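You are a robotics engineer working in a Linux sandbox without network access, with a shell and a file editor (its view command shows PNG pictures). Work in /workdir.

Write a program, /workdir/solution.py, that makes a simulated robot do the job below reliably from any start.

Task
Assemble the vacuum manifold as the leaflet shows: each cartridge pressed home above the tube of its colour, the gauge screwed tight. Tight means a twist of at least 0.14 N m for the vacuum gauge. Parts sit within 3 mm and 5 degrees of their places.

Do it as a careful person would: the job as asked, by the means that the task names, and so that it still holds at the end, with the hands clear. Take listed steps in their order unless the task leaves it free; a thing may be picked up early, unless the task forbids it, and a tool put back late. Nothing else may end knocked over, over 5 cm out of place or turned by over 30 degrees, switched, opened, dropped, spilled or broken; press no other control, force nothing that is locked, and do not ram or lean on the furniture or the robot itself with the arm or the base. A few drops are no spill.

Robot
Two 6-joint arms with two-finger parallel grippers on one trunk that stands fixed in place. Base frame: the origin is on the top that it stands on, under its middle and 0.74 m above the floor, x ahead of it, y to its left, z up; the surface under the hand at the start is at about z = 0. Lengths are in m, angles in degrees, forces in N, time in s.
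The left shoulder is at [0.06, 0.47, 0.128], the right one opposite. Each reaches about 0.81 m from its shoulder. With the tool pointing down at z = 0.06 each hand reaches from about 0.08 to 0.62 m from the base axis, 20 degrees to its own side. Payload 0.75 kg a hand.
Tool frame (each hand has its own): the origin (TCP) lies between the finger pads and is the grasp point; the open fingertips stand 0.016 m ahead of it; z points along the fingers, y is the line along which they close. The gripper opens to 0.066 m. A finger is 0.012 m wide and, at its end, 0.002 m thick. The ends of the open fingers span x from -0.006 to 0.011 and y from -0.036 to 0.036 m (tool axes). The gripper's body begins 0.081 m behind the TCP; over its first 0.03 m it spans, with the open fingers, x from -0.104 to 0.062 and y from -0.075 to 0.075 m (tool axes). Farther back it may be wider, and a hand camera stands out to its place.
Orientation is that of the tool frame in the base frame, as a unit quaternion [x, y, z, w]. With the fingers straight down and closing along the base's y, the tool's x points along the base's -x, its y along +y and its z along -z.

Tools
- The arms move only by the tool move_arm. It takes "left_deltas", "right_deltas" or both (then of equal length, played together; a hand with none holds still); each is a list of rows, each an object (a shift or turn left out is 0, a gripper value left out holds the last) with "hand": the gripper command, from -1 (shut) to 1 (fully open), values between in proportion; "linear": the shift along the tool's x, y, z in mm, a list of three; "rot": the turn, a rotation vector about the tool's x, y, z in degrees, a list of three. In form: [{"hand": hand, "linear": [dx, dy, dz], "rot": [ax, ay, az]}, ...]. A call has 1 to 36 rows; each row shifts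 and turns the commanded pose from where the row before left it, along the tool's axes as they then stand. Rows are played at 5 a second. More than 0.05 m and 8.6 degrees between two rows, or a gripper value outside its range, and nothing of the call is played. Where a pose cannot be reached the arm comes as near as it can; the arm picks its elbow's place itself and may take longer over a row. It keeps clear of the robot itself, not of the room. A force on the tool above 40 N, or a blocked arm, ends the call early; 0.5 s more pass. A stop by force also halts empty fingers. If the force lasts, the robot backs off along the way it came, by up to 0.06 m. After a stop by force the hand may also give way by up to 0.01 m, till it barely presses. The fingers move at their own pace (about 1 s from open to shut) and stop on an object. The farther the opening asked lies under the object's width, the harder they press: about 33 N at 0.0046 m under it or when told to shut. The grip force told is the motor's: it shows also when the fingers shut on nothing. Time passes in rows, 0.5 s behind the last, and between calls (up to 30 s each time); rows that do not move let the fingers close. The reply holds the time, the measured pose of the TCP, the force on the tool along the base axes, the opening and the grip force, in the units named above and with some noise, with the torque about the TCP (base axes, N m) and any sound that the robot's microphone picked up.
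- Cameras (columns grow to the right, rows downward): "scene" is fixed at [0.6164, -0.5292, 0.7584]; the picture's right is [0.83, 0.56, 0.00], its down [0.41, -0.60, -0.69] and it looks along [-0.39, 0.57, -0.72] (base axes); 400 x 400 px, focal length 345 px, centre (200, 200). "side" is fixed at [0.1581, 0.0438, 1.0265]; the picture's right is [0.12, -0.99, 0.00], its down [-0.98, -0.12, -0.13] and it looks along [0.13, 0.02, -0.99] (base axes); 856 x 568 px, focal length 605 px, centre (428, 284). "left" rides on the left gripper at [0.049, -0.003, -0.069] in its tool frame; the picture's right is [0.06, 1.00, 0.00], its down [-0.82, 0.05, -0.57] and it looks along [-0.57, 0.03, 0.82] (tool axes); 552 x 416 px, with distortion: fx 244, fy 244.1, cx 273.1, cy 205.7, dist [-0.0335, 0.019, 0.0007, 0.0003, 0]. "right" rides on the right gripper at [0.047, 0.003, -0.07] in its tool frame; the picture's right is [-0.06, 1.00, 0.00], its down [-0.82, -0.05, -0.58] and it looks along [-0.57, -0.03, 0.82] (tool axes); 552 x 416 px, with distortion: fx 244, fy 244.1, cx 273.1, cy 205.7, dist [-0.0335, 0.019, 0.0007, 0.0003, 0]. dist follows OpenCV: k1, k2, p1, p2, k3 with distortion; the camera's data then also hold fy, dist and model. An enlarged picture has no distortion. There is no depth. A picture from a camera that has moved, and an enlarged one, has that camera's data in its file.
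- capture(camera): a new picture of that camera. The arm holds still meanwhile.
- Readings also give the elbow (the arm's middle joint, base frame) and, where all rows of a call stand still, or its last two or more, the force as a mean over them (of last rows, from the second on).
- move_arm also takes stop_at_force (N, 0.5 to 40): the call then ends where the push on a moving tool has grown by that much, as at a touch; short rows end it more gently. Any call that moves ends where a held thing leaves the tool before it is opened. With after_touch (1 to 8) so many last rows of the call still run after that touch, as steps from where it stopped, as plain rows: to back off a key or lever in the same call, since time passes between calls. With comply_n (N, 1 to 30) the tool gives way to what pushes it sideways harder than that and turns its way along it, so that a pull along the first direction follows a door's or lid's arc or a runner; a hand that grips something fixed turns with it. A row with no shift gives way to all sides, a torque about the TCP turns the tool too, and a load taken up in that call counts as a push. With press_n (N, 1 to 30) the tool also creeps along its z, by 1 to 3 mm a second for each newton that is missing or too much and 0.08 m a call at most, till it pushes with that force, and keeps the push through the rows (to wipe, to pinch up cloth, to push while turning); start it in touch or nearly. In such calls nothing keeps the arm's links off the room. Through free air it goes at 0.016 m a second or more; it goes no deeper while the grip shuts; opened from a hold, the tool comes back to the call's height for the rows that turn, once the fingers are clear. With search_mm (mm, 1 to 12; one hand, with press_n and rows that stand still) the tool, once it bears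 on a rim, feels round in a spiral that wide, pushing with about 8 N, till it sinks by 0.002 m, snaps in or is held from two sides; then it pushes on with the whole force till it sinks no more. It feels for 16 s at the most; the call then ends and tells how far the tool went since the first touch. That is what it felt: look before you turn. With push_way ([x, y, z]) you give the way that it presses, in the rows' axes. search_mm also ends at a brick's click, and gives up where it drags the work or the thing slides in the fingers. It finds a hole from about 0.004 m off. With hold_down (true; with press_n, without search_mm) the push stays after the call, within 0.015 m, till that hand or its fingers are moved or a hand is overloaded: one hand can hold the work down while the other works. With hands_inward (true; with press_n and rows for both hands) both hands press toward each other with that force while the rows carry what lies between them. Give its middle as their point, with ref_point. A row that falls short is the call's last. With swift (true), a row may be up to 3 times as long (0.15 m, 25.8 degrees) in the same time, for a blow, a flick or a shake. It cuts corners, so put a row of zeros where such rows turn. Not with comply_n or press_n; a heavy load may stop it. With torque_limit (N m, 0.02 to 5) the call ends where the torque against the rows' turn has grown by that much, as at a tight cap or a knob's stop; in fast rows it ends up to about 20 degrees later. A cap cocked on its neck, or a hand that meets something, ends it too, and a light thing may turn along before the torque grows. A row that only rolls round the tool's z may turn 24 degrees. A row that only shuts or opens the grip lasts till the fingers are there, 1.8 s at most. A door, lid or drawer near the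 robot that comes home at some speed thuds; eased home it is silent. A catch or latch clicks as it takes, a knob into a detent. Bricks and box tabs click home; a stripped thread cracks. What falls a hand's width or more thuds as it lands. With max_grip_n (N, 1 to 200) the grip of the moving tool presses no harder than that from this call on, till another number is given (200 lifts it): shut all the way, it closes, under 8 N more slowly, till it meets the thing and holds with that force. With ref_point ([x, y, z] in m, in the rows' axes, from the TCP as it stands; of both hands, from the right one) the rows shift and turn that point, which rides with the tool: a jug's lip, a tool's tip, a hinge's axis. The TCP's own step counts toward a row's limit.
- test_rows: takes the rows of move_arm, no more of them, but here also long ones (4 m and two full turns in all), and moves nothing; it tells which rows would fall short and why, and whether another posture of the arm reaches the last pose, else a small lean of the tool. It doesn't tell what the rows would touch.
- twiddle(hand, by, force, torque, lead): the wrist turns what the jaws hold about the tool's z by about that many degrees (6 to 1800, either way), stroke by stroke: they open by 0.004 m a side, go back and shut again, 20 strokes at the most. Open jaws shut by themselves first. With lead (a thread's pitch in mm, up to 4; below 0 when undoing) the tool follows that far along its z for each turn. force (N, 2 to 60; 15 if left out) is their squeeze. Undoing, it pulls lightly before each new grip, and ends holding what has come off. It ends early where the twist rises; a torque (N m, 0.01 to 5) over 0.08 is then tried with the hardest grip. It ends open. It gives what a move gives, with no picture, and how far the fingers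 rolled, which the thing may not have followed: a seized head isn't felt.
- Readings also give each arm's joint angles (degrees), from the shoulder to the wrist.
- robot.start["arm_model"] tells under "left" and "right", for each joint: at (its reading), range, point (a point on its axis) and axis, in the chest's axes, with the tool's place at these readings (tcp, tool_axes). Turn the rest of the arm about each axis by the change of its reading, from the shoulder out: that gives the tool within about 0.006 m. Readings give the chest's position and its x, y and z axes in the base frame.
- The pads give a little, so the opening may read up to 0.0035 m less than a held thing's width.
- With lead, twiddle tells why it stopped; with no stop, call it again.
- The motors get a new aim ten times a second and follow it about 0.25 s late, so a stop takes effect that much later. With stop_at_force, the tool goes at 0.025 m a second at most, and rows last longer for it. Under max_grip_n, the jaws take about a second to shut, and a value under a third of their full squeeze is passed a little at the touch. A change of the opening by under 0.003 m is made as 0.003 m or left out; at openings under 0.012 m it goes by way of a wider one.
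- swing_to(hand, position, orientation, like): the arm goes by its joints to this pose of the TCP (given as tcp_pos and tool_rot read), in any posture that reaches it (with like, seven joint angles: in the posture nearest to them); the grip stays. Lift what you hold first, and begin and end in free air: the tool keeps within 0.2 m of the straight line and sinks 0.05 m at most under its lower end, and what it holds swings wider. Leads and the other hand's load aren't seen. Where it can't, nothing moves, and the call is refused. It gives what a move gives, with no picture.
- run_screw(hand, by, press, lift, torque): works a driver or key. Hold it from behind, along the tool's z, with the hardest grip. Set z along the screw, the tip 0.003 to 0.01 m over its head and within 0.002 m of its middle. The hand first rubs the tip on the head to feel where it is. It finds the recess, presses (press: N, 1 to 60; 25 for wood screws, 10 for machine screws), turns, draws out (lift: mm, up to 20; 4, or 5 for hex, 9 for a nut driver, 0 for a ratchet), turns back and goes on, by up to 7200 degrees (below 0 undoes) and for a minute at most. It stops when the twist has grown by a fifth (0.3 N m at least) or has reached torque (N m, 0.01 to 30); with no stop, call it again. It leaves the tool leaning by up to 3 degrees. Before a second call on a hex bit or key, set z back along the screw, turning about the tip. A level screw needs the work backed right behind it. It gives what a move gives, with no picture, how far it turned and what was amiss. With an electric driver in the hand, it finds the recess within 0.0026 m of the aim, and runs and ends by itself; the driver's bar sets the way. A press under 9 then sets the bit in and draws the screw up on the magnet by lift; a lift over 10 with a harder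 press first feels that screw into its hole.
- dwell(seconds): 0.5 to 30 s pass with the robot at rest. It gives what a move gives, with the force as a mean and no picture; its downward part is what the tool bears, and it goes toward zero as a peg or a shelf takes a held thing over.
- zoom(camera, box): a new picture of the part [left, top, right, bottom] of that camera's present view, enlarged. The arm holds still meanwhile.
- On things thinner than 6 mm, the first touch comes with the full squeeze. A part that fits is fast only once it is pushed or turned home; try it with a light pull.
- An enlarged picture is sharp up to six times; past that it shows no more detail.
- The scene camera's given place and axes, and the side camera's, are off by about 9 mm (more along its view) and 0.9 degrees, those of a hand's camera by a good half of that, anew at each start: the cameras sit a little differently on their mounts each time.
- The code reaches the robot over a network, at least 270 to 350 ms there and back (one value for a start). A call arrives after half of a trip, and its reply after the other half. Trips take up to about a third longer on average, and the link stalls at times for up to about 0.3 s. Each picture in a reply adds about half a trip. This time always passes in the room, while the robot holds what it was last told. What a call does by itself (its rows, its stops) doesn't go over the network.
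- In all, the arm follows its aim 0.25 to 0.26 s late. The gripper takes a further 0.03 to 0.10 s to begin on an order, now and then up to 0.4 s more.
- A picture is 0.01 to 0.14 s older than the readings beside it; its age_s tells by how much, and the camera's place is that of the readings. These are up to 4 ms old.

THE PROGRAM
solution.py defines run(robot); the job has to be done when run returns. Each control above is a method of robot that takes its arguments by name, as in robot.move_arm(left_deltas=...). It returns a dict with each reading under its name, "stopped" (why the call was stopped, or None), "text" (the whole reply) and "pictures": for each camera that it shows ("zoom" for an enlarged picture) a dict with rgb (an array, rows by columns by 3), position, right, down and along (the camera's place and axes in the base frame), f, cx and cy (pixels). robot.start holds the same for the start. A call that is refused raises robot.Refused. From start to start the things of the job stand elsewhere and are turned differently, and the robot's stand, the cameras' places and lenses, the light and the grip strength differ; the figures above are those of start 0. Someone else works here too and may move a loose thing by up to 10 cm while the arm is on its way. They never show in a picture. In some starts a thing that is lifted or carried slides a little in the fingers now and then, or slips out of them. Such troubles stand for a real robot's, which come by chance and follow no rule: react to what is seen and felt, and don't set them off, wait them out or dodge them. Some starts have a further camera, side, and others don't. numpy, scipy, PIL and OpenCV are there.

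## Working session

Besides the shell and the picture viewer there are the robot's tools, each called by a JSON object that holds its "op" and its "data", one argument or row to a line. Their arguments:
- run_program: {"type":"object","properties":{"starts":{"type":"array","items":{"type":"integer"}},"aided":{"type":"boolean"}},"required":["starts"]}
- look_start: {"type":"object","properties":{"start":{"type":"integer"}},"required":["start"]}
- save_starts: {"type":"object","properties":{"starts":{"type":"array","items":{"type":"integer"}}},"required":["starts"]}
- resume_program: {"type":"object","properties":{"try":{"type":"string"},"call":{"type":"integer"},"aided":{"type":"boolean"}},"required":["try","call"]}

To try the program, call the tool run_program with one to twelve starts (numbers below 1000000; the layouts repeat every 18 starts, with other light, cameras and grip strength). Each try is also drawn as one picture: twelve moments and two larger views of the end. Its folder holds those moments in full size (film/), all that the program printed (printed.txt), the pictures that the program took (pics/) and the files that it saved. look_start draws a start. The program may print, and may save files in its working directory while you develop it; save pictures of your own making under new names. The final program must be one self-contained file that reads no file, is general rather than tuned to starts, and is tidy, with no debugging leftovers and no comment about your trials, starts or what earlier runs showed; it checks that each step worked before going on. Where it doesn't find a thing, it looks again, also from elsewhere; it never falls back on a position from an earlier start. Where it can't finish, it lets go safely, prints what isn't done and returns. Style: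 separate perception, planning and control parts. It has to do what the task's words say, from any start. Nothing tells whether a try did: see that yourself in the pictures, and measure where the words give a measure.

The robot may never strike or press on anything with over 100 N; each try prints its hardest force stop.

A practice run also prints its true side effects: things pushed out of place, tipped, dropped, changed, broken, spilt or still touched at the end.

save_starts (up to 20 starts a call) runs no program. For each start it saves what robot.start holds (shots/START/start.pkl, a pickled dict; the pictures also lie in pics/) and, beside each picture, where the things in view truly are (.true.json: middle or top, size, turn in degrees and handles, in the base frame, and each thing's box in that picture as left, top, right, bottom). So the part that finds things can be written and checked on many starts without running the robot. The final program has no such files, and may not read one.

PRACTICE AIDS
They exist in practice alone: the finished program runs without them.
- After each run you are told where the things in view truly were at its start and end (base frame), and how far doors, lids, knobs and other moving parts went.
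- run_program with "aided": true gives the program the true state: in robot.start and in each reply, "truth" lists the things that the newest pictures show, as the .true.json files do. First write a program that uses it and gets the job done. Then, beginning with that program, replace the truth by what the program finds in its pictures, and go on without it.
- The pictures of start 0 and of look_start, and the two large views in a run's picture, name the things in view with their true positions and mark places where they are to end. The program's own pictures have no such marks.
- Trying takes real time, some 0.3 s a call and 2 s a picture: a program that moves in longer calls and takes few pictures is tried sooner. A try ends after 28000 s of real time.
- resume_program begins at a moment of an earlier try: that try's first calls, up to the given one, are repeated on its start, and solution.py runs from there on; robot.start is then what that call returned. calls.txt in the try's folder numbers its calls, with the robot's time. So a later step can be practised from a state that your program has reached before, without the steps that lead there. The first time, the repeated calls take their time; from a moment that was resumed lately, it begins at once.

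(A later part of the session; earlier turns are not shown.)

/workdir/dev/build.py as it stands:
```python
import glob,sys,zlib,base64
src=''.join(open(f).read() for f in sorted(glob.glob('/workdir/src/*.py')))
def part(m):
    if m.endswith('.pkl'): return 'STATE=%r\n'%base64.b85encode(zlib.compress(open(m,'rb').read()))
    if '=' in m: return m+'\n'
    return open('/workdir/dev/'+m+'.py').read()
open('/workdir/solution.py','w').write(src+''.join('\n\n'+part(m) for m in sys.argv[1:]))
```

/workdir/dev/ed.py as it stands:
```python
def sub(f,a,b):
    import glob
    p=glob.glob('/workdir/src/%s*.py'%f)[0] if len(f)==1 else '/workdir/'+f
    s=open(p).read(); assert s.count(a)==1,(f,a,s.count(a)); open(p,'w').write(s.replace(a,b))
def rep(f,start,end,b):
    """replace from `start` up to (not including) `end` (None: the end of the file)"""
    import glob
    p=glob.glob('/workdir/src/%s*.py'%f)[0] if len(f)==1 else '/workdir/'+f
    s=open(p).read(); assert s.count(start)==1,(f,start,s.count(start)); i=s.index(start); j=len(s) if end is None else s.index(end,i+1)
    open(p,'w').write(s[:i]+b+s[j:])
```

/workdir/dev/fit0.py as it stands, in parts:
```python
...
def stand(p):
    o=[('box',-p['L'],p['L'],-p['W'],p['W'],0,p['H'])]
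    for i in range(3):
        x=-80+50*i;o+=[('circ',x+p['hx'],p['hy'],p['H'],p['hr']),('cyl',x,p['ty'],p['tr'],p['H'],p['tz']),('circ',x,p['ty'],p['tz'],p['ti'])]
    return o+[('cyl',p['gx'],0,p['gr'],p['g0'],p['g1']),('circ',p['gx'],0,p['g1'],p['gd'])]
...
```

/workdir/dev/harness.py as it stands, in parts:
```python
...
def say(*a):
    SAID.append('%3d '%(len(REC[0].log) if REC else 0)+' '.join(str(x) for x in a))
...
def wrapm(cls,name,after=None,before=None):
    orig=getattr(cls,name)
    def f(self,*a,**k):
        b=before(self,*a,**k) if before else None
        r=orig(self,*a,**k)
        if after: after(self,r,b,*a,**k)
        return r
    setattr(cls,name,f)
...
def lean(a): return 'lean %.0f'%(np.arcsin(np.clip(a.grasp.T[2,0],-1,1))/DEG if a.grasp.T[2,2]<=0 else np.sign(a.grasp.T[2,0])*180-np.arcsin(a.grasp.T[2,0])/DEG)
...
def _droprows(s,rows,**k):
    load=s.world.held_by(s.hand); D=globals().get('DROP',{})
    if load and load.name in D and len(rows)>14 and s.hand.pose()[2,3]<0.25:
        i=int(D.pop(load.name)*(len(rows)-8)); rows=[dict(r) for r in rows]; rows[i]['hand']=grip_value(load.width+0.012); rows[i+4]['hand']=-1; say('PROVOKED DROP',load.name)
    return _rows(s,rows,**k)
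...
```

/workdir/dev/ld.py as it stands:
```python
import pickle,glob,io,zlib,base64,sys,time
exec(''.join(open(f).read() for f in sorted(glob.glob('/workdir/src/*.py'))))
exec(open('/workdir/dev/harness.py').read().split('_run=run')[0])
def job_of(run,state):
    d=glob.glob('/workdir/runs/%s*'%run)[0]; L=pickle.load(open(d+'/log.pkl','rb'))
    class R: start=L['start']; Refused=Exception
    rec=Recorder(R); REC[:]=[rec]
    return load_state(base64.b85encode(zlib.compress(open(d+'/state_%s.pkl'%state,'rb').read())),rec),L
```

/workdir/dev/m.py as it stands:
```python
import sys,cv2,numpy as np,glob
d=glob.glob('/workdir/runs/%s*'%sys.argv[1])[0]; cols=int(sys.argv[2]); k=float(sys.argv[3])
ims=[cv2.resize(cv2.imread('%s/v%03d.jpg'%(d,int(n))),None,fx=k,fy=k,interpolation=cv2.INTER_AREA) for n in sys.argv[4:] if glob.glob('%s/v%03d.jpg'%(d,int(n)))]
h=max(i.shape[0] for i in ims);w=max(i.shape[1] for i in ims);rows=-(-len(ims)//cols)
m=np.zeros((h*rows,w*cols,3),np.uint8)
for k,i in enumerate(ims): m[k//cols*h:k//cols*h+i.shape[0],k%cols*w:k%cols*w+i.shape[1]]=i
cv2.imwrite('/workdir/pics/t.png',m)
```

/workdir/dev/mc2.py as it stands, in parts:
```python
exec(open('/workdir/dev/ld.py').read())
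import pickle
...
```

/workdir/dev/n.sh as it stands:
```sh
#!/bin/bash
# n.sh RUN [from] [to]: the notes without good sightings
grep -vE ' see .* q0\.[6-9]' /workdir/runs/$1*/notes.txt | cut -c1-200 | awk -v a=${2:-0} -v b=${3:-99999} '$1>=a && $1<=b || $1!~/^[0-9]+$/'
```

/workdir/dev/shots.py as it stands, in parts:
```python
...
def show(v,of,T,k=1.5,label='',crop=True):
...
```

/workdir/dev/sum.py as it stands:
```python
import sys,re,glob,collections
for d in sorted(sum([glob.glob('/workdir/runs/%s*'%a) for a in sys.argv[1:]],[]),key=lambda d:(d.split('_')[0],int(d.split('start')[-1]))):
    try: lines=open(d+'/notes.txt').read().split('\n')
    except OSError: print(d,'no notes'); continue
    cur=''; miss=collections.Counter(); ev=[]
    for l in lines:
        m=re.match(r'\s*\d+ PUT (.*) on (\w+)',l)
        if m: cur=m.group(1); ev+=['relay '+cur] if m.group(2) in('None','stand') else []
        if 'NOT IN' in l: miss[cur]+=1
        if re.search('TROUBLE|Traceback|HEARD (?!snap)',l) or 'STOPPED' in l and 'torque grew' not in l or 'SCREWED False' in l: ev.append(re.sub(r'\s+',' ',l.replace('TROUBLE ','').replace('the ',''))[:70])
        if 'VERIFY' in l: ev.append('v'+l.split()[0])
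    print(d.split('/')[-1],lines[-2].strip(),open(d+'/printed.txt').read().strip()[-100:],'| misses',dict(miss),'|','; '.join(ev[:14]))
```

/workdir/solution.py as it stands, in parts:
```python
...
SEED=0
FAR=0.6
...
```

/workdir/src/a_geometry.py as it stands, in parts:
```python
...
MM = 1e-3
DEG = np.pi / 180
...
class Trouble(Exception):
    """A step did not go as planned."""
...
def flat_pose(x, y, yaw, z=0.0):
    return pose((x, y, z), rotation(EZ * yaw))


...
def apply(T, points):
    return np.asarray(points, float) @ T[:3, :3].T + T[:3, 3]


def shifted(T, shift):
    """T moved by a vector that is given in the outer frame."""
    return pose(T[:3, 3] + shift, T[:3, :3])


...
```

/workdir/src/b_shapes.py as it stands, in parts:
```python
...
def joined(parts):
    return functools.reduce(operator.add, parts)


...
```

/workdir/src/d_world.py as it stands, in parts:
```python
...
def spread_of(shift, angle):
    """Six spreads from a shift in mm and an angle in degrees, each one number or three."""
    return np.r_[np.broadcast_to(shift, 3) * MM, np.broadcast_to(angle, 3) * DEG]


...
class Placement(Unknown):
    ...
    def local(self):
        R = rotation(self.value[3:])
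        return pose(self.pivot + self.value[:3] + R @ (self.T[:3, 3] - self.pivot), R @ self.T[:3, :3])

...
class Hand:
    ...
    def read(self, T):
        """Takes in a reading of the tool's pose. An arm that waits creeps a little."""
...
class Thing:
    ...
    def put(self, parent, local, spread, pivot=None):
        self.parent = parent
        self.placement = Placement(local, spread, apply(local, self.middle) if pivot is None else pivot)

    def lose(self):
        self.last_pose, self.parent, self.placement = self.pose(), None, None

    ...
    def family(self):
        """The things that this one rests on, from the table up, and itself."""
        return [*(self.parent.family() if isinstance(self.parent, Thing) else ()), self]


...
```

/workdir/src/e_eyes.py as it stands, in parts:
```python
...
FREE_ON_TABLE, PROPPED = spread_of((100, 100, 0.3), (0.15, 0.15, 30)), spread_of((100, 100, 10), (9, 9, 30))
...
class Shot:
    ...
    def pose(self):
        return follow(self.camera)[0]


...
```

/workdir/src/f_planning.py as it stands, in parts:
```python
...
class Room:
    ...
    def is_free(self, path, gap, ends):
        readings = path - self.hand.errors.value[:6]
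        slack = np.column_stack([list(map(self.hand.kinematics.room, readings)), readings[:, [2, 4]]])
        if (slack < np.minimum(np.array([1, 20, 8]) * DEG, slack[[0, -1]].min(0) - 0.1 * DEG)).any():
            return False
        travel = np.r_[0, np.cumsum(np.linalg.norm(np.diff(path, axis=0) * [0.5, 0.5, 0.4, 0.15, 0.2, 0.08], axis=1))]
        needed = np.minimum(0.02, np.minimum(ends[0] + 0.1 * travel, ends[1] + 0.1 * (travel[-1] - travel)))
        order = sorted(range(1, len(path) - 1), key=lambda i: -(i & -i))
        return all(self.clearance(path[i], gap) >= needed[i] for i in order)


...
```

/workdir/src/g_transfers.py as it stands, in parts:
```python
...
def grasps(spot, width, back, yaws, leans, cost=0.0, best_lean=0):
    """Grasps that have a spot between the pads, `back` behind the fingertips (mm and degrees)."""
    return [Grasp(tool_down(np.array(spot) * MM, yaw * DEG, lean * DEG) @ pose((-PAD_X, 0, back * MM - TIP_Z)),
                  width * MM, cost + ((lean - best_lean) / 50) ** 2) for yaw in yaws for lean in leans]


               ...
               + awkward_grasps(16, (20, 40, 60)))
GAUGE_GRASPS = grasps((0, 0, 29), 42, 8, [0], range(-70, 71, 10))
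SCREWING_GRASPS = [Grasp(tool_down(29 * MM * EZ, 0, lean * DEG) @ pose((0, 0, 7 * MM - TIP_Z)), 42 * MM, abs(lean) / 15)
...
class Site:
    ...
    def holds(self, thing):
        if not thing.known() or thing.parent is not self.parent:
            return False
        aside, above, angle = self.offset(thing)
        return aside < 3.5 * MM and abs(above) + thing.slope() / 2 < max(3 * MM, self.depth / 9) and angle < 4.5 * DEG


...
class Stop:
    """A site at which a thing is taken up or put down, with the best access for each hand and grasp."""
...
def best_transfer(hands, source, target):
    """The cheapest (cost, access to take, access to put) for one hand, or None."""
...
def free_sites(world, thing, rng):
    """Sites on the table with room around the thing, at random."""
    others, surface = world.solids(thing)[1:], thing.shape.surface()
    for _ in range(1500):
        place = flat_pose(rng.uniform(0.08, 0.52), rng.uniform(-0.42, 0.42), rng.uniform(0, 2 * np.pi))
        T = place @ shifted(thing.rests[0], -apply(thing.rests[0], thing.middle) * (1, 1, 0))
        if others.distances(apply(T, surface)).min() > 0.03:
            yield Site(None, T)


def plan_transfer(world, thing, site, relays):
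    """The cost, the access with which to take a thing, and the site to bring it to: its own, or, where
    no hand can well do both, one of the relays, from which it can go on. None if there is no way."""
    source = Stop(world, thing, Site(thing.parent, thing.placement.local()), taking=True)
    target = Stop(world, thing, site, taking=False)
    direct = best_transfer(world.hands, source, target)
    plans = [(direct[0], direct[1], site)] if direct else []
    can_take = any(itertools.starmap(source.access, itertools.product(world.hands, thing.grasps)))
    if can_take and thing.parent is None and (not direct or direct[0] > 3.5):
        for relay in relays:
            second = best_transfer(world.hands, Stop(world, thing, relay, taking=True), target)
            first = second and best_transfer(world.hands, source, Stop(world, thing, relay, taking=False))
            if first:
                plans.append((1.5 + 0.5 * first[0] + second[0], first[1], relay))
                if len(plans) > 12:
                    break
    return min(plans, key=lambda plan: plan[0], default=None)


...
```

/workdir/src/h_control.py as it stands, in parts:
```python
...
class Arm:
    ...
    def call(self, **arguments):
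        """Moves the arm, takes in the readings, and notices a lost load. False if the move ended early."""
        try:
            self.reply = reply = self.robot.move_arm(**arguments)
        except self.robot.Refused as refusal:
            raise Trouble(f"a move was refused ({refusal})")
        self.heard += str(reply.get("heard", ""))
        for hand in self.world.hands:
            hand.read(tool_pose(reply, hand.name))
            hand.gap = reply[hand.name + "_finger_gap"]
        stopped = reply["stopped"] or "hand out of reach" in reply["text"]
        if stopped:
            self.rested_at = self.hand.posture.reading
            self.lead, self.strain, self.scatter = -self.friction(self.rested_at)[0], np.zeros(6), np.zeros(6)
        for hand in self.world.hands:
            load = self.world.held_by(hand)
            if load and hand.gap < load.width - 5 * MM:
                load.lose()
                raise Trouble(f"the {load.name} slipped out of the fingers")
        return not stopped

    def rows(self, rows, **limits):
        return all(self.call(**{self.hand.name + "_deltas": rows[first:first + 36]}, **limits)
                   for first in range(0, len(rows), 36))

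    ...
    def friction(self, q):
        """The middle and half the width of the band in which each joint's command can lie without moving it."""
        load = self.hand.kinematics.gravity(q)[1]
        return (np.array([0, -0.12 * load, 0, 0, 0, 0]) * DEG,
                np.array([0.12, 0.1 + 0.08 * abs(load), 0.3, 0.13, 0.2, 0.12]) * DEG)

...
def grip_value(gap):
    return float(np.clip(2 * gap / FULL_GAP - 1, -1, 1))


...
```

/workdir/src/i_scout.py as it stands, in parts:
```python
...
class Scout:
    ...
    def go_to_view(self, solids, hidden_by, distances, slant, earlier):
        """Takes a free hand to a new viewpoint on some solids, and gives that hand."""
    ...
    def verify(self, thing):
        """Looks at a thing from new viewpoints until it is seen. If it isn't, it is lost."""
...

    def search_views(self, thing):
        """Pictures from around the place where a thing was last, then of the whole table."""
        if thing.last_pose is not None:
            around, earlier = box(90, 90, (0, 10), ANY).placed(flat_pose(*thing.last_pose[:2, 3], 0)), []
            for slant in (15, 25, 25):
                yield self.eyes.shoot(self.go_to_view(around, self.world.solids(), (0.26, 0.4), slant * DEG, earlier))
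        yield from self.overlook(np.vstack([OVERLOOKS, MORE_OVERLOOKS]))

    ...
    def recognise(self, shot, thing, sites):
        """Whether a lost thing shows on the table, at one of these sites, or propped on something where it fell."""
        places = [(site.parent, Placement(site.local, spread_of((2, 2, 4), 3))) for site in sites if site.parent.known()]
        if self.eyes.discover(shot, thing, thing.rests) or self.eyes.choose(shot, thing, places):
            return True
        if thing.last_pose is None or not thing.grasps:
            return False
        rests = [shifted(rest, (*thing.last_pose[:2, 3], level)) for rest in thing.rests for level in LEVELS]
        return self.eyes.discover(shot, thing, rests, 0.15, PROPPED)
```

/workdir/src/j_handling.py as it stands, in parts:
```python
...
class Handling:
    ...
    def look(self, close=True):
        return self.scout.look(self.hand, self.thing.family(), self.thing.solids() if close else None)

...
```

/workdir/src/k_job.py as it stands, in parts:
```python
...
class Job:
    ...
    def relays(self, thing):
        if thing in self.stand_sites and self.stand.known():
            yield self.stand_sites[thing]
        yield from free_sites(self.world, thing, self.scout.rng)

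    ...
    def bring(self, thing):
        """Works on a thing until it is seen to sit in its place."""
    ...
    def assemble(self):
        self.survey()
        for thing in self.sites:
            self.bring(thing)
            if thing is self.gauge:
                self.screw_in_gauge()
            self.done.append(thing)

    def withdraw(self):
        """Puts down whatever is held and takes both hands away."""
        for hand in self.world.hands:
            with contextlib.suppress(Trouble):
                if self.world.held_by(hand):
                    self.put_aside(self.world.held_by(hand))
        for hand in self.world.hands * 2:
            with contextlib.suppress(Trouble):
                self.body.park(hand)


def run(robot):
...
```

{"op": "run_program", "data": {
  "starts": [14,0,3,4,5,6],
  "aided": true
}}

```text
start 14: the program ran to its end; ended at 1198 s after 584 calls; force stops 0; side effects: none; picture: runs/029_start14/film.png
truly, at the start (base frame, m): manifold tank middle [0.354, -0.006, 0.053], turned 13.0 degrees; collection rack middle [0.417, 0.225, 0.042], turned 71.0 degrees; manifold lid middle [0.047, 0.261, 0.016], turned 118.0 degrees; red collection tube middle [0.181, -0.218, 0.042], turned -76.0 degrees; yellow collection tube middle [0.193, -0.266, 0.042], turned -76.0 degrees; blue collection tube middle [0.169, -0.169, 0.042], turned -76.0 degrees; vacuum gauge middle [0.235, -0.313, 0.04], turned -76.0 degrees; red cartridge middle [0.349, -0.139, 0.009], turned -80.0 degrees; yellow cartridge middle [0.308, 0.195, 0.009], turned -18.0 degrees; blue cartridge middle [0.365, -0.307, 0.009], turned -95.0 degrees; cartridge stand middle [0.217, -0.24, 0.016], turned -76.0 degrees; leaflet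 middle [0.615, 0.065, 0.133], turned -94.0 degrees
truly, at the end (base frame, m): manifold tank middle [0.354, -0.009, 0.053], turned 11.0 degrees; collection rack middle [0.344, -0.011, 0.056], turned 11.0 degrees; manifold lid middle [0.343, -0.012, 0.116], turned 11.0 degrees; red collection tube middle [0.277, -0.024, 0.057], turned -38.0 degrees; yellow collection tube middle [0.309, -0.019, 0.057], turned -30.0 degrees; blue collection tube middle [0.344, -0.01, 0.057], turned 51.0 degrees; vacuum gauge middle [0.412, 0.001, 0.14], turned -68.0 degrees; red cartridge middle [0.276, -0.025, 0.157], turned -49.0 degrees; yellow cartridge middle [0.31, -0.019, 0.157], turned 42.0 degrees; blue cartridge middle [0.343, -0.012, 0.157], turned 163.0 degrees; cartridge stand middle [0.216, -0.24, 0.016], turned -76.0 degrees; glassware stand middle [0.165, -0.83, 0.017], turned -90.0 degrees
{'lid': 0.19, 'blue tube': 0.57, 'blue cartridge': 0.45}
The manifold is assembled.

start 0: the program ran to its end; ended at 1002 s after 498 calls; force stops 0; side effects: none; picture: runs/029_start0/film.png
truly, at the start (base frame, m): manifold tank middle [0.391, 0.036, 0.053], turned 95.0 degrees; collection rack middle [0.508, 0.219, 0.042], turned 94.0 degrees; manifold lid middle [0.276, 0.257, 0.016], turned -95.0 degrees; red collection tube middle [0.287, -0.218, 0.042], turned -84.0 degrees; yellow collection tube middle [0.292, -0.268, 0.042], turned -84.0 degrees; blue collection tube middle [0.282, -0.168, 0.042], turned -84.0 degrees; vacuum gauge middle [0.327, -0.32, 0.04], turned -84.0 degrees; red cartridge middle [0.285, -0.063, 0.009], turned 41.0 degrees; yellow cartridge middle [0.273, 0.076, 0.008], turned 50.0 degrees; blue cartridge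 middle [0.473, -0.055, 0.009], turned 89.0 degrees; cartridge stand middle [0.32, -0.245, 0.016], turned -84.0 degrees; leaflet middle [0.659, 0.108, 0.133], turned -92.0 degrees
truly, at the end (base frame, m): manifold tank middle [0.391, 0.036, 0.053], turned 95.0 degrees; collection rack middle [0.392, 0.027, 0.056], turned 95.0 degrees; manifold lid middle [0.392, 0.024, 0.116], turned 95.0 degrees; red collection tube middle [0.399, -0.041, 0.057], turned -139.0 degrees; yellow collection tube middle [0.395, -0.006, 0.057], turned -126.0 degrees; blue collection tube middle [0.392, 0.026, 0.057], turned -158.0 degrees; vacuum gauge middle [0.386, 0.094, 0.14], turned 155.0 degrees; red cartridge middle [0.398, -0.043, 0.157], turned -114.0 degrees; yellow cartridge middle [0.395, -0.01, 0.157], turned 77.0 degrees; blue cartridge middle [0.392, 0.024, 0.157], turned 178.0 degrees; cartridge stand middle [0.318, -0.246, 0.016], turned -84.0 degrees; top plate middle [0.325, 0.865, 0.014], turned -84.0 degrees; glassware stand middle [0.215, -0.88, 0.017], turned -90.0 degrees
{'rack': 0.07, 'red tube': 0.14, 'red cartridge': 0.44}
The manifold is assembled.

start 3: the program ran to its end; ended at 1020 s after 508 calls; force stops 0; side effects: none; picture: runs/029_start3/film.png
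truly, at the start (base frame, m): manifold tank middle [0.198, 0.039, 0.053], turned -7.0 degrees; collection rack middle [0.384, 0.392, 0.042], turned 113.0 degrees; manifold lid middle [0.155, 0.294, 0.016], turned 19.0 degrees; red collection tube middle [0.271, -0.191, 0.042], turned -97.0 degrees; yellow collection tube middle [0.265, -0.241, 0.042], turned -97.0 degrees; blue collection tube middle [0.277, -0.142, 0.042], turned -97.0 degrees; vacuum gauge middle [0.289, -0.299, 0.04], turned -97.0 degrees; red cartridge middle [0.305, -0.379, 0.009], turned -91.0 degrees; yellow cartridge middle [0.18, -0.227, 0.009], turned -55.0 degrees; blue cartridge middle [0.09, -0.067, 0.009], turned -35.0 degrees; leaflet middle [0.506, -0.039, 0.133], turned -90.0 degrees; cartridge stand middle [0.298, -0.225, 0.016], turned -97.0 degrees
truly, at the end (base frame, m): manifold tank middle [0.198, 0.039, 0.053], turned -7.0 degrees; collection rack middle [0.187, 0.04, 0.056], turned -7.0 degrees; manifold lid middle [0.188, 0.039, 0.116], turned -7.0 degrees; red collection tube middle [0.12, 0.048, 0.057], turned -78.0 degrees; yellow collection tube middle [0.153, 0.043, 0.057], turned -67.0 degrees; blue collection tube middle [0.186, 0.039, 0.057], turned -66.0 degrees; vacuum gauge middle [0.258, 0.031, 0.14], turned -70.0 degrees; red cartridge middle [0.121, 0.047, 0.157], turned -76.0 degrees; yellow cartridge middle [0.154, 0.043, 0.157], turned 129.0 degrees; blue cartridge middle [0.188, 0.04, 0.157], turned 74.0 degrees; cartridge stand middle [0.296, -0.225, 0.016], turned -97.0 degrees; top plate middle [0.225, 0.865, 0.014], turned -84.0 degrees
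{'gauge': 0.09, 'red tube': 0.0, 'yellow cartridge': 0.24}
The manifold is assembled.

start 4: the program ran to its end; ended at 3238 s after 1362 calls; force stops 0; side effects: none; picture: runs/029_start4/film.png
truly, at the start (base frame, m): manifold tank middle [0.22, -0.005, 0.053], turned -5.0 degrees; collection rack middle [0.268, 0.396, 0.042], turned 36.0 degrees; manifold lid middle [0.112, 0.268, 0.016], turned 93.0 degrees; red collection tube middle [0.265, -0.225, 0.042], turned -90.0 degrees; yellow collection tube middle [0.265, -0.275, 0.042], turned -90.0 degrees; blue collection tube middle [0.265, -0.175, 0.042], turned -90.0 degrees; vacuum gauge middle [0.295, -0.33, 0.04], turned -90.0 degrees; red cartridge middle [0.102, -0.263, 0.009], turned 122.0 degrees; yellow cartridge middle [0.36, 0.116, 0.009], turned -30.0 degrees; blue cartridge middle [0.442, -0.121, 0.009], turned -65.0 degrees; cartridge stand middle [0.295, -0.255, 0.016], turned -90.0 degrees; leaflet middle [0.615, -0.055, 0.133], turned -85.0 degrees
truly, at the end (base frame, m): manifold tank middle [0.22, -0.005, 0.053], turned -5.0 degrees; collection rack middle [0.208, -0.006, 0.056], turned -4.0 degrees; manifold lid middle [0.209, -0.004, 0.116], turned -5.0 degrees; red collection tube middle [0.141, 0.0, 0.057], turned -62.0 degrees; yellow collection tube middle [0.174, -0.002, 0.057], turned -54.0 degrees; blue collection tube middle [0.209, -0.005, 0.057], turned -77.0 degrees; vacuum gauge middle [0.331, -0.257, 0.051], turned 30.0 degrees; red cartridge middle [0.102, -0.263, 0.009], turned 122.0 degrees; yellow cartridge middle [0.36, 0.116, 0.009], turned -30.0 degrees; blue cartridge middle [0.442, -0.121, 0.009], turned -65.0 degrees; cartridge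 stand middle [0.294, -0.256, 0.016], turned -90.0 degrees; top plate middle [0.275, 0.865, 0.014], turned -84.0 degrees
{'gauge': 0.23, 'blue tube': 0.17, 'red cartridge': 0.37}
Stopped because no hand can bring the gauge to its place. Not done: gauge, red cartridge, yellow cartridge, blue cartridge.

start 5: the program ran to its end; ended at 933 s after 462 calls; force stops 0; side effects: none; picture: runs/029_start5/film.png
truly, at the start (base frame, m): manifold tank middle [0.391, 0.137, 0.053], turned -98.0 degrees; collection rack middle [0.503, 0.381, 0.042], turned 41.0 degrees; manifold lid middle [0.157, 0.292, 0.016], turned -19.0 degrees; red collection tube middle [0.198, -0.06, 0.042], turned -104.0 degrees; yellow collection tube middle [0.186, -0.109, 0.042], turned -104.0 degrees; blue collection tube middle [0.211, -0.012, 0.042], turned -104.0 degrees; vacuum gauge middle [0.201, -0.169, 0.04], turned -104.0 degrees; red cartridge middle [0.386, -0.137, 0.009], turned 8.0 degrees; yellow cartridge middle [0.254, 0.135, 0.008], turned 117.0 degrees; blue cartridge middle [0.31, -0.051, 0.008], turned -45.0 degrees; cartridge stand middle [0.22, -0.097, 0.016], turned -104.0 degrees; leaflet middle [0.637, 0.03, 0.133], turned -85.0 degrees
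truly, at the end (base frame, m): manifold tank middle [0.391, 0.137, 0.053], turned -98.0 degrees; collection rack middle [0.391, 0.147, 0.056], turned -98.0 degrees; manifold lid middle [0.392, 0.147, 0.116], turned -98.0 degrees; red collection tube middle [0.4, 0.213, 0.057], turned -38.0 degrees; yellow collection tube middle [0.396, 0.179, 0.057], turned 120.0 degrees; blue collection tube middle [0.39, 0.147, 0.057], turned -23.0 degrees; vacuum gauge middle [0.382, 0.078, 0.14], turned -75.0 degrees; red cartridge middle [0.401, 0.214, 0.157], turned -157.0 degrees; yellow cartridge middle [0.396, 0.181, 0.157], turned -168.0 degrees; blue cartridge middle [0.392, 0.147, 0.157], turned -121.0 degrees; glassware stand middle [0.215, -0.83, 0.017], turned -90.0 degrees
{'gauge': 0.33, 'blue tube': 0.1, 'blue cartridge': 0.28}
The manifold is assembled.

start 6: the program ran to its end; ended at 929 s after 464 calls; force stops 0; side effects: none; picture: runs/029_start6/film.png
truly, at the start (base frame, m): manifold tank middle [0.319, -0.054, 0.053], turned 135.0 degrees; collection rack middle [0.371, 0.304, 0.042], turned 42.0 degrees; manifold lid middle [0.182, 0.116, 0.016], turned -180.0 degrees; red collection tube middle [0.295, -0.291, 0.042], turned -91.0 degrees; yellow collection tube middle [0.294, -0.341, 0.042], turned -91.0 degrees; blue collection tube middle [0.297, -0.241, 0.042], turned -91.0 degrees; vacuum gauge middle [0.323, -0.396, 0.04], turned -91.0 degrees; red cartridge middle [0.218, -0.346, 0.009], turned 109.0 degrees; yellow cartridge middle [0.161, -0.332, 0.009], turned 106.0 degrees; blue cartridge middle [0.086, -0.15, 0.009], turned -36.0 degrees; cartridge stand middle [0.325, -0.321, 0.016], turned -91.0 degrees
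truly, at the end (base frame, m): manifold tank middle [0.319, -0.053, 0.053], turned 135.0 degrees; collection rack middle [0.327, -0.059, 0.056], turned 135.0 degrees; manifold lid middle [0.327, -0.063, 0.116], turned 135.0 degrees; red collection tube middle [0.375, -0.107, 0.057], turned -99.0 degrees; yellow collection tube middle [0.351, -0.084, 0.057], turned -76.0 degrees; blue collection tube middle [0.327, -0.059, 0.057], turned -94.0 degrees; vacuum gauge middle [0.278, -0.013, 0.14], turned -45.0 degrees; red cartridge middle [0.375, -0.111, 0.157], turned -158.0 degrees; yellow cartridge middle [0.351, -0.087, 0.157], turned -143.0 degrees; blue cartridge middle [0.327, -0.063, 0.157], turned -160.0 degrees; cartridge stand middle [0.324, -0.322, 0.016], turned -92.0 degrees
{'rack': 0.4, 'red tube': 0.21, 'red cartridge': 0.06}
The manifold is assembled.
```

```bash
cd /workdir && python3 dev/sum.py 029 | cut -c1-900; grep -h -A1 "PROVOKED" runs/029*/notes.txt | cut -c1-110 | head -70
```

```text
029_start0 498 END t=1002 {'rack': 0.07, 'red tube': 0.14, 'red cartridge': 0.44}
The manifold is assembled. | misses {} |  83 red tube slipped out of fingers; v101; v120; 373 HEARD thud; 373 red cartridge slipped out of fingers; v376; v417; v460
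029_start3 508 END t=1020 {'gauge': 0.09, 'red tube': 0.0, 'yellow cartridge': 0.24}
The manifold is assembled. | misses {} |  46 STOPPED: stopped in row 7 (left hand): held thing left tool; comma;  46 rack slipped out of fingers; v50; 103 red tube slipped out of fingers; v108; v134; 266 gauge slipped out of fingers; v271; v367; 414 yellow cartridge slipped out of fingers; v424; v466
029_start4 1362 END t=3238  can bring the gauge to its place. Not done: gauge, red cartridge, yellow cartridge, blue cartridge. | misses {'lid': 2} |  66 rack is held up on its way down; relay rack; 262 gauge slipped out of fingers; v292; v304; v328; v340; v355; v373; 388 gauge cannot be found; v396; v415; v446; v467
029_start5 462 END t=932 {'gauge': 0.33, 'blue tube': 0.1, 'blue cartridge': 0.28}
The manifold is assembled. | misses {} | 136 blue tube slipped out of fingers; v147; 219 gauge slipped out of fingers; v235; 417 HEARD thud; 417 blue cartridge slipped out of fingers; v420
029_start6 464 END t=929 {'rack': 0.4, 'red tube': 0.21, 'red cartridge': 0.06}
The manifold is assembled. | misses {} |  51 rack slipped out of fingers;  53 left arm was stopped on its way; v56; v65; relay rack; 136 red tube slipped out of fingers; v149; 351 red cartridge slipped out of fingers; v357
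029_start14 584 END t=1198 {'lid': 0.19, 'blue tube': 0.57, 'blue cartridge': 0.45}
The manifold is assembled. | misses {'rack': 1, 'gauge': 1} | 161 blue tube slipped out of fingers; v179; relay blue tube; v257; 266 lid is not where it was; v270; 285 lid slipped out of fingers; v311; 541 HEARD thud; 541 blue cartridge slipped out of fingers; v544
 82 PROVOKED DROP red tube
 83 TROUBLE the red tube slipped out of the fingers
--
372 PROVOKED DROP red cartridge
373    HEARD thud
--
160 PROVOKED DROP blue tube
161 TROUBLE the blue tube slipped out of the fingers
--
284 PROVOKED DROP lid
285 TROUBLE the lid slipped out of the fingers
--
540 PROVOKED DROP blue cartridge
541    HEARD thud
--
102 PROVOKED DROP red tube
103 TROUBLE the red tube slipped out of the fingers
--
265 PROVOKED DROP gauge
266 TROUBLE the gauge slipped out of the fingers
--
413 PROVOKED DROP yellow cartridge
414 TROUBLE the yellow cartridge slipped out of the fingers
--
261 PROVOKED DROP gauge
262 TROUBLE the gauge slipped out of the fingers
--
135 PROVOKED DROP blue tube
136 TROUBLE the blue tube slipped out of the fingers
--
218 PROVOKED DROP gauge
219 TROUBLE the gauge slipped out of the fingers
--
416 PROVOKED DROP blue cartridge
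417    HEARD thud
--
 50 PROVOKED DROP rack
 51 TROUBLE the rack slipped out of the fingers
--
135 PROVOKED DROP red tube
136 TROUBLE the red tube slipped out of the fingers
--
350 PROVOKED DROP red cartridge
351 TROUBLE the red cartridge slipped out of the fingers
```

```bash
cd /workdir && dev/n.sh 029_start4 28 72 | cut -c1-150; echo; dev/n.sh 029_start4 258 345 | grep -v "MISS\| see " | cut -c1-150; echo; dev/n.sh 029_start6 48 58 | cut -c1-150
```

```text
 35 STATE survey
 35 TAKE left rack t=65 lean 0 open 52 cost 0.0
 42   slide 41: off [0.1 1.  0.7] 0.3° F [0.9 0.1 4.2]
 44   slide 4: off [0.1 0.1 0.7] 0.3° F [-0.2 -0.9  4.7]
 45   slide 21: off [-0.5  0.5  0. ] 0.3° F [0.3 0.2 4.4]
 46   grip 0 -> 29.3 32.3
 47   slide 35: off [-0.4  0.  -2. ] 0.7° F [ 1.2  0.9 -6.9]
 48   choose rack 0 slid [-0.1 -2.3 -0. ] [-0.6  0.1 -0.3] [0.267, 0.396, 0.075] z[0.032, 0.117] yaw36.0 tilt0
 48 PUT rack on tank t=102 h 0 open 44 cost 0.0
 51   choose rack 0 slid [ 0.1 -0.1  0. ] [-0.1 -0.   0. ] [0.21, -0.003, 0.163] z[0.12, 0.206] yaw-4.0 tilt2
 53   slide 8: off [ 0.5 -1.3 -5.8] 1.1° F [  5.5 -13.2   3.2]
 54   foot [ 0.7  2.8 92.9] tilt [-0.2 -1. ] doubt 0.61 [0.209, -0.004, 0.149] z[0.107, 0.191] yaw-5.0 tilt2
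 54   WATCH
 59   foot [ 0.4  1.9 93.5] tilt [ 0.2 -1.6] doubt 0.42 [0.209, -0.004, 0.15] z[0.108, 0.193] yaw-5.0 tilt2
 60   slide 4: off [ 0.5  0.4 -1.4] 0.3° F [  7.  -19.2   4.9]
 61   slide 15: off [-0.4 -1.  -0.1] 0.4° F [  8.3 -19.9   3.5]
 63   foot [-0.7  1.  80.7] tilt [-0.1  0.3] doubt 0.44 [0.208, -0.003, 0.137] z[0.095, 0.179] yaw-5.0 tilt0
 63   IN 80.7 + 0.4
 64   slide 25: off [-1.  -1.4 -2.5] 0.4° F [ 2.6 -8.4  2.5]
 65   slide 26: off [-1.2 -1.2 16.9] 2.0° F [ 0.7 -2.2  3.8]
 66   slide 59: off [0.3 0.8 1.4] 0.3° F [-5.2 12.4 -7.4]
 66 TROUBLE the rack is held up on its way down
 66 PUT rack on None t=133 h 0 open 44 cost 0.0
 71   choose rack 0 slid [-1.   2.4  0.6] [1.9 0.7 0.4] [0.441, 0.281, 0.08] z[0.036, 0.124] yaw151.0 tilt3

258   grip 0 -> 40.3 33.1
259   slide 27: off [-1.2 -0.2 -2. ] 0.4° F [ 1.4  0.3 -6. ]
260   choose gauge 0 slid [-0.4  0.8 -0.7] [-0.4 -0.2  0. ] [0.294, -0.331, 0.064] z[0.045, 0.083] yaw-90.0 tilt0
260 PUT gauge on lid t=485 h 0 open 56 cost 0.0
261 PROVOKED DROP gauge
262 TROUBLE the gauge slipped out of the fingers
262 FIND gauge t=490
267   discover gauge False 
267   choose gauge False  [0.331, -0.257, 0.051] z[0.032, 0.07] yaw30.0 tilt180
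267   discover gauge False 
270   discover gauge False 
270   choose gauge False  [0.331, -0.257, 0.051] z[0.032, 0.07] yaw30.0 tilt180
270   discover gauge False 
275   discover gauge False 
275   choose gauge False  [0.331, -0.257, 0.051] z[0.032, 0.07] yaw30.0 tilt180
275   discover gauge False 
280   discover gauge False 
280   choose gauge False  [0.331, -0.257, 0.051] z[0.032, 0.07] yaw30.0 tilt180
280   discover gauge False 
283   discover gauge False 
283   choose gauge False  [0.331, -0.257, 0.051] z[0.032, 0.07] yaw30.0 tilt180
283   discover gauge False 
286   discover gauge False 
286   choose gauge False  [0.331, -0.257, 0.051] z[0.032, 0.07] yaw30.0 tilt180
286   discover gauge False 
289   discover gauge False 
289   choose gauge False  [0.331, -0.257, 0.051] z[0.032, 0.07] yaw30.0 tilt180
289   discover gauge False 
292   discover gauge False 
292   choose gauge False  [0.331, -0.257, 0.051] z[0.032, 0.07] yaw30.0 tilt180
292   discover gauge True [261.6   8.8  57.9] [-75.9  82.5  58.6]
292 VERIFY gauge t=572
304   discover gauge False 
304   choose gauge False  [0.331, -0.257, 0.051] z[0.032, 0.07] yaw30.0 tilt180
304   discover gauge True [283.9   8.9  58.1] [-76.8  84.   57.5]
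304 VERIFY gauge t=596
317   discover gauge False 
317   choose gauge False  [0.331, -0.257, 0.051] z[0.032, 0.07] yaw30.0 tilt180
317   discover gauge False 
320   discover gauge False 
320   choose gauge False  [0.331, -0.257, 0.051] z[0.032, 0.07] yaw30.0 tilt180
320   discover gauge False 
325   discover gauge False 
325   choose gauge False  [0.331, -0.257, 0.051] z[0.032, 0.07] yaw30.0 tilt180
325   discover gauge False 
328   discover gauge False 
328   choose gauge False  [0.331, -0.257, 0.051] z[0.032, 0.07] yaw30.0 tilt180
328   discover gauge True [276.6 -67.1  68.6] [-150.3   25.8   -5.5]
328 VERIFY gauge t=655
340   discover gauge False 
340   choose gauge False  [0.331, -0.257, 0.051] z[0.032, 0.07] yaw30.0 tilt180
340   discover gauge True [251.  -55.   62.1] [-45.4  52.4  73.8]
340 VERIFY gauge t=678

 48   slide 35: off [-1.7  0.6 -4.1] 0.7° F [ 2. -1. -7.]
 49   choose rack 0 slid [-0.1 -0.5 -0.3] [-0.1  0.1  0.2] [0.37, 0.307, 0.072] z[0.03, 0.115] yaw42.0 tilt1
 49 PUT rack on tank t=101 h 0 open 44 cost 0.4
 50 PROVOKED DROP rack
 51 TROUBLE the rack slipped out of the fingers
 51 FIND rack t=110
 53 TROUBLE the left arm was stopped on its way
 53 FIND rack t=114
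 56   discover rack True [340.  211.7  21.4] [ 85.9 -31.7 -31.7]
 56 VERIFY rack t=117
```

```bash
cd /workdir && python3 - <<'E'
import pickle
L=pickle.load(open('runs/029_start6/log.pkl','rb'))['log']
for n in (51,52,53):
    name,kw,c=L[n-1]; print(n,name,{k:len(v) for k,v in kw.items()},[l for l in c['text'].split('\n') if 'reach' in l or 'left_tcp' in l or 'left_joint' in l])
L=pickle.load(open('runs/029_start3/log.pkl','rb'))['log']
for n in (43,44,46):
    name,kw,c=L[n-1]; print(n,name,{k:len(v) if type(v)==list else v for k,v in kw.items()},c.get('stopped'),c.get('left_tcp_pos'),c.get('left_finger_gap'),[(t['centre'],t['tilt']) for t in c.get('truth') or [] if 'rack' in t['name']])
E
dev/n.sh 029_start3 41 52 | cut -c1-150; python3 dev/m.py 029_start4 3 0.38 267 270 275 283 286 304
```

```text
51 move_arm {'left_deltas': 36} ['left_tcp_pos: [0.3669, 0.0726, 0.2353]', 'left_joint angles: [48.8, 29.4, 0.0, 46.6, 8.9, 100.7, 0.6]']
52 test_rows {'left_deltas': 29} ['every row is in reach']
53 move_arm {'left_deltas': 21} ['left_tcp_pos: [0.2576, 0.1382, 0.3267]', 'left_joint angles: [54.7, 17.8, 0.0, 47.4, 10.7, 124.8, 79.0]', 'left hand out of reach, approached as far as the arm can: row 14 (row 14: joint 5 at its end (1 is at the shoulder); short by 0.004 m and 2.0 degrees)']
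43 zoom {'camera': 'left', 'box': 4} None None None [([0.384, 0.392, 0.042], 0)]
44 move_arm {'left_deltas': 7} None [0.3729, 0.4267, 0.084] 0.0519 [([0.384, 0.392, 0.042], 0)]
46 move_arm {'left_deltas': 7} stopped in row 7 (left hand): the held thing left the tool; the commanded pose is now the measured one [0.3713, 0.4271, 0.1157] 0.0 [([0.382, 0.393, 0.042], 0)]
 42   slide 40: off [ 0.6 -0.2 -0.4] 0.0° F [ 2.8 -0.4  3.4]
 44   slide 22: off [0.3 0.5 0. ] 0.1° F [0.2 0.6 2.8]
 45   grip 0 -> 29.3 33.4
 46    STOPPED: stopped in row 7 (left hand): the held thing left the tool; the commanded pose is now the measured one
 46 TROUBLE the rack slipped out of the fingers
 46 FIND rack t=100
 47   slide 43: off [-0.8  0.1  0.2] 0.3° F [ 0.4 -0.5 -5.8]
 50   discover rack True [383.  392.9  -0. ] [  0.    0.  112.5]
 50 VERIFY rack t=106
```

View /workdir/pics/t.png

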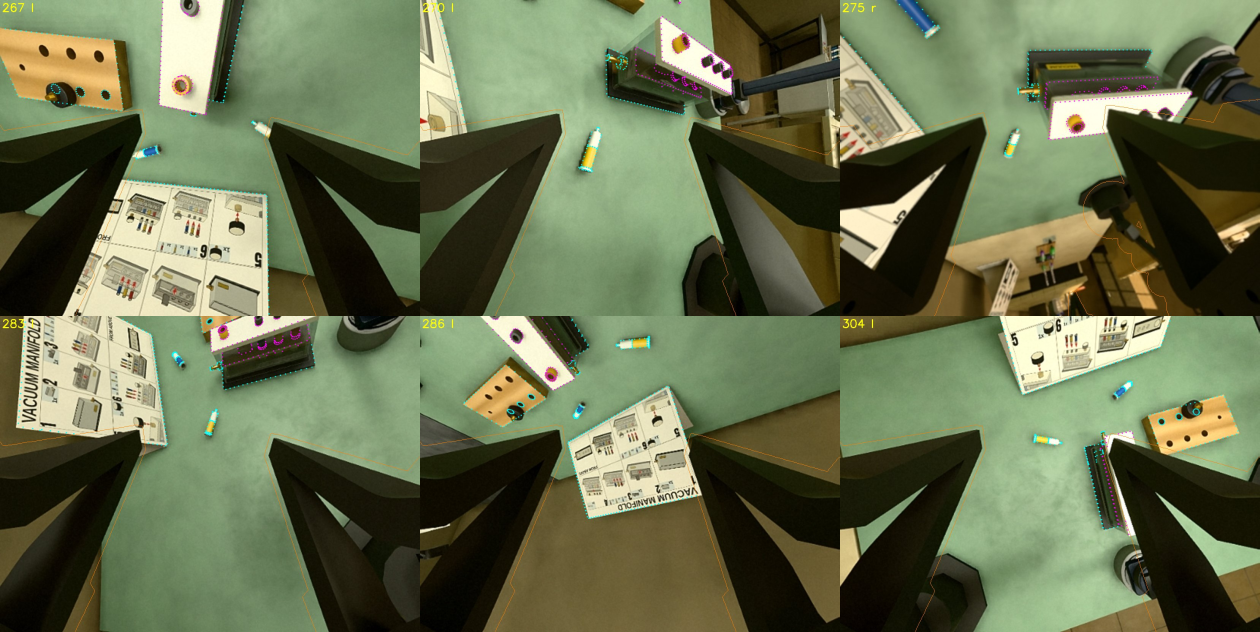

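```bash
cd /workdir && export OMP_NUM_THREADS=1 OPENBLAS_NUM_THREADS=1 && cat > /tmp/e.py <<'E'
exec(open('/workdir/dev/ed.py').read())
rep('h','        stopped = reply["stopped"] or','        return not stopped','''        loads = filter(None, map(self.world.held_by, self.world.hands))
        lost = next((load for load in loads if load.parent.gap < load.width - 5 * MM), None)
        stopped = reply["stopped"] or "hand out of reach" in reply["text"]
        if stopped or lost:
            self.rested_at = self.hand.posture.reading
            self.lead, self.strain, self.scatter = -self.friction(self.rested_at)[0], np.zeros(6), np.zeros(6)
        if lost:
            lost.lose()
            raise Trouble(f"the {lost.name} slipped out of the fingers")
''')
sub('f','np.array([1, 20, 8]) * DEG','np.array([2.5, 20, 8]) * DEG')
sub('g','GAUGE_GRASPS = grasps((0, 0, 29), 42, 8, [0], range(-70, 71, 10))','''GAUGE_GRASPS = (grasps((0, 0, 29), 42, 8, [0], range(-70, 71, 10))
                + grasps((0, 0, 28), 42, 5, [0], range(130, 231, 10), cost=1, best_lean=180))''')
sub('g','''    for _ in range(1500):
        place = flat_pose(rng.uniform(0.08, 0.52), rng.uniform(-0.42, 0.42), rng.uniform(0, 2 * np.pi))
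        T = place @ shifted(thing.rests[0], -apply(thing.rests[0], thing.middle) * (1, 1, 0))
''','''    for rest in thing.rests[:1] * 600 + thing.rests * 300:
        place = flat_pose(rng.uniform(0.08, 0.52), rng.uniform(-0.42, 0.42), rng.uniform(0, 2 * np.pi))
        T = place @ shifted(rest, -apply(rest, thing.middle) * (1, 1, 0))
''')
sub('i','rests, 0.15, PROPPED','rests, 0.2, PROPPED')
sub('i','''    def search_views(self, thing):''','''    def inspect(self, things):
        """Looks at things that stand together, and again at each one that does not show."""
        solids = joined([thing.solids() for thing in things])
        hand = self.go_to_view(solids, self.world.solids(*things), (0.22, 0.35), 45 * DEG, [])
        seen = self.look(hand, things[0].family() + things, close_on=solids).seen
        for thing in things:
            if thing not in seen:
                self.verify(thing)

    def search_views(self, thing):''')
sub('k','''            self.done.append(thing)

''','''            self.done.append(thing)
        self.check_cartridges()

    def check_cartridges(self):
        """A last look, for a cartridge may have been disturbed while its neighbour went in."""
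        self.scout.inspect(list(self.cartridges.values()))
        loose = [thing for thing in self.cartridges.values() if not self.sites[thing].holds(thing)]
        self.done = [thing for thing in self.done if thing not in loose]
        for thing in loose:
            self.bring(thing)
            self.done.append(thing)

''')
sub('dev/harness.py','''rows[i]['hand']=grip_value(load.width+0.012); rows[i+4]['hand']=-1; say(''','''rows=rows[:i+3]+[{'hand':-1}]*5; rows[i]['hand']=grip_value(load.width+0.010); say(''')
E
python3 /tmp/e.py; cat > /tmp/t.py <<'E'
exec(open('/workdir/dev/ld.py').read())
for run in ('029_start4','029_start5','029_start0','029_start14'):
  job,L=job_of(run,'lid'); g=job.gauge
  for rest in g.rests:
    for z in (0,0.032):
        g.put(None,shifted(rest,(*(job.stand.pose()[:2,3] if z else job.stand.pose()[:2,3]+(0.13,0)),z)),FREE_ON_TABLE); t=time.time()
        p=plan_transfer(job.world,g,job.sites[g],job.relays(g))
        print(run,'%.0f'%(np.arccos(rest[2,2])/DEG),z,p and ('%.1f'%p[0],lean(p[1]),p[2].parent and p[2].parent.name,'%.0f'%(np.arccos(p[2].local[2,2])/DEG)),'%.0fs'%(time.time()-t))
E
python3 /tmp/t.py
```

```text
029_start4 50 0 ('0.3', 'lean 20', 'lid', '0') 0s
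029_start4 50 0.032 ('0.0', 'lean 0', 'lid', '0') 0s
029_start4 90 0 ('1.3', 'lean 50', 'lid', '0') 0s
029_start4 90 0.032 ('0.6', 'lean 30', 'lid', '0') 0s
029_start4 180 0 ('4.1', 'lean -150', None, '90') 86s
029_start4 180 0.032 ('3.8', 'lean -150', None, '90') 60s
029_start5 50 0 ('0.9', 'lean -30', 'lid', '0') 0s
029_start5 50 0.032 ('0.4', 'lean -30', 'lid', '0') 0s
029_start5 90 0 ('1.1', 'lean -50', 'lid', '0') 0s
029_start5 90 0.032 ('0.7', 'lean 30', 'lid', '0') 0s
029_start5 180 0 ('3.3', 'lean -150', None, '90') 44s
029_start5 180 0.032 ('3.8', 'lean -150', None, '90') 42s
029_start0 50 0 ('0.6', 'lean -40', 'lid', '0') 0s
029_start0 50 0.032 ('0.6', 'lean -40', 'lid', '0') 0s
029_start0 90 0 ('1.2', 'lean -50', 'lid', '0') 0s
029_start0 90 0.032 ('0.7', 'lean -40', 'lid', '0') 0s
029_start0 180 0 ('3.4', 'lean -150', None, '90') 51s
029_start0 180 0.032 ('3.8', 'lean -140', None, '90') 55s
029_start14 50 0 ('0.6', 'lean -20', 'lid', '0') 0s
029_start14 50 0.032 ('0.2', 'lean -20', 'lid', '0') 0s
029_start14 90 0 ('1.7', 'lean 40', 'lid', '0') 0s
029_start14 90 0.032 ('0.4', 'lean 20', 'lid', '0') 0s
029_start14 180 0 ('4.0', 'lean -150', None, '90') 46s
029_start14 180 0.032 ('3.7', 'lean -150', None, '90') 48s
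```

```bash
cd /workdir && export OMP_NUM_THREADS=1 OPENBLAS_NUM_THREADS=1 && cat > /tmp/e.py <<'E'
exec(open('/workdir/dev/ed.py').read())
rep('g','            second = best_transfer(world.hands, Stop','                plans.append','''            first = best_transfer(world.hands, source, Stop(world, thing, relay, taking=False))
            second = first and best_transfer(world.hands, Stop(world, thing, relay, taking=True), target)
            if second:
''')
sub('g','thing.rests[:1] * 600 + thing.rests * 300','thing.rests[:1] * 300 + thing.rests * 400')
E
python3 /tmp/e.py; python3 /tmp/t.py | grep " 180 "; cat > dev/p1.py <<'E'
def prepare(job):
    job.gauge.lose(); job.cartridges={}; 
    for t in list(job.sites)[6:]: del job.sites[t]
E
python3 dev/build.py harness runs/029_start4/state_lid.pkl p1; sed -n 262,268p runs/029_start4/calls.txt
```

```text
029_start4 180 0 ('4.1', 'lean -150', None, '90') 4s
029_start4 180 0.032 ('3.8', 'lean -150', None, '90') 6s
029_start5 180 0 ('3.3', 'lean -150', None, '90') 3s
029_start5 180 0.032 ('3.8', 'lean -150', None, '90') 7s
029_start0 180 0 ('3.5', 'lean -150', None, '90') 5s
029_start0 180 0.032 ('3.8', 'lean -140', None, '90') 7s
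029_start14 180 0 ('4.1', 'lean -150', None, '90') 6s
029_start14 180 0.032 ('4.0', 'lean -150', None, '90') 5s
262 490.3 s move_arm
263 490.9 s test_rows
264 495.8 s move_arm
265 496.1 s test_rows
266 500.6 s move_arm
267 500.9 s capture
268 505.7 s test_rows
```

{"op": "resume_program", "data": {
  "try": "029_start4",
  "call": 267,
  "aided": true
}}

```text
start 4: the program ran to its end; ended at 791 s after 120 calls; force stops 0; side effects: none; picture: runs/030_start4/film.png
truly, at the start (base frame, m): manifold tank middle [0.22, -0.005, 0.053], turned -5.0 degrees; collection rack middle [0.268, 0.396, 0.042], turned 36.0 degrees; manifold lid middle [0.112, 0.268, 0.016], turned 93.0 degrees; red collection tube middle [0.265, -0.225, 0.042], turned -90.0 degrees; yellow collection tube middle [0.265, -0.275, 0.042], turned -90.0 degrees; blue collection tube middle [0.265, -0.175, 0.042], turned -90.0 degrees; vacuum gauge middle [0.295, -0.33, 0.04], turned -90.0 degrees; red cartridge middle [0.102, -0.263, 0.009], turned 122.0 degrees; yellow cartridge middle [0.36, 0.116, 0.009], turned -30.0 degrees; blue cartridge middle [0.442, -0.121, 0.009], turned -65.0 degrees; cartridge stand middle [0.295, -0.255, 0.016], turned -90.0 degrees; leaflet middle [0.615, -0.055, 0.133], turned -85.0 degrees
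truly, at the end (base frame, m): manifold tank middle [0.22, -0.006, 0.053], turned -5.0 degrees; collection rack middle [0.209, -0.006, 0.056], turned -5.0 degrees; manifold lid middle [0.209, -0.005, 0.116], turned -5.0 degrees; red collection tube middle [0.142, 0.0, 0.057], turned -62.0 degrees; yellow collection tube middle [0.174, -0.002, 0.057], turned -54.0 degrees; blue collection tube middle [0.209, -0.005, 0.057], turned -77.0 degrees; vacuum gauge middle [0.279, -0.012, 0.14], turned 6.0 degrees; red cartridge middle [0.102, -0.263, 0.009], turned 122.0 degrees; yellow cartridge middle [0.36, 0.116, 0.009], turned -30.0 degrees; blue cartridge middle [0.442, -0.121, 0.009], turned -65.0 degrees; cartridge stand middle [0.294, -0.256, 0.016], turned -90.0 degrees; top plate middle [0.275, 0.865, 0.014], turned -84.0 degrees; glassware stand middle [0.165, -0.88, 0.017], turned -90.0 degrees
```

```bash
cd /workdir && cat > dev/drops.py <<'E'
_run1=run
FAKE={}
def _fake(job_thing,name,rng=np.random.default_rng(5)):
    if name in FAKE:
        root=job_thing.family()[0]; a=FAKE.pop(name); say('FAKE MOVE',root.name)
        root.put(None,shifted(root.pose(),0.08*np.array([np.cos(a),np.sin(a),0])),spread_of(0.5,0.2))
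wrapm(Job,'transfer',before=lambda s,th,site:(_fake(site.parent,'put '+th.name),th.parent is s.stand and _fake(th,'take '+th.name)))
def run(robot):
    global DROP
    rng=np.random.default_rng(int(abs(robot.start['left_tcp_pos'][0])*1e4)+SEED)
    c=['red','yellow','blue']
    names=['rack',c[rng.integers(3)]+' tube',c[rng.integers(3)]+' cartridge',('lid','gauge')[rng.integers(2)]]
    DROP={n:rng.uniform(0,FAR) for n in names}
    if globals().get('FAKES'): FAKE[['put rack','put yellow tube','put lid','take blue tube','take gauge','put red cartridge'][rng.integers(6)]]=rng.uniform(0,6.28)
    print({k:round(v,2) for k,v in DROP.items()},list(FAKE))
    _run1(robot)
E
python3 dev/build.py harness SEED=1 FAR=0.5 FAKES=1 drops
```

```text
(no output)
```

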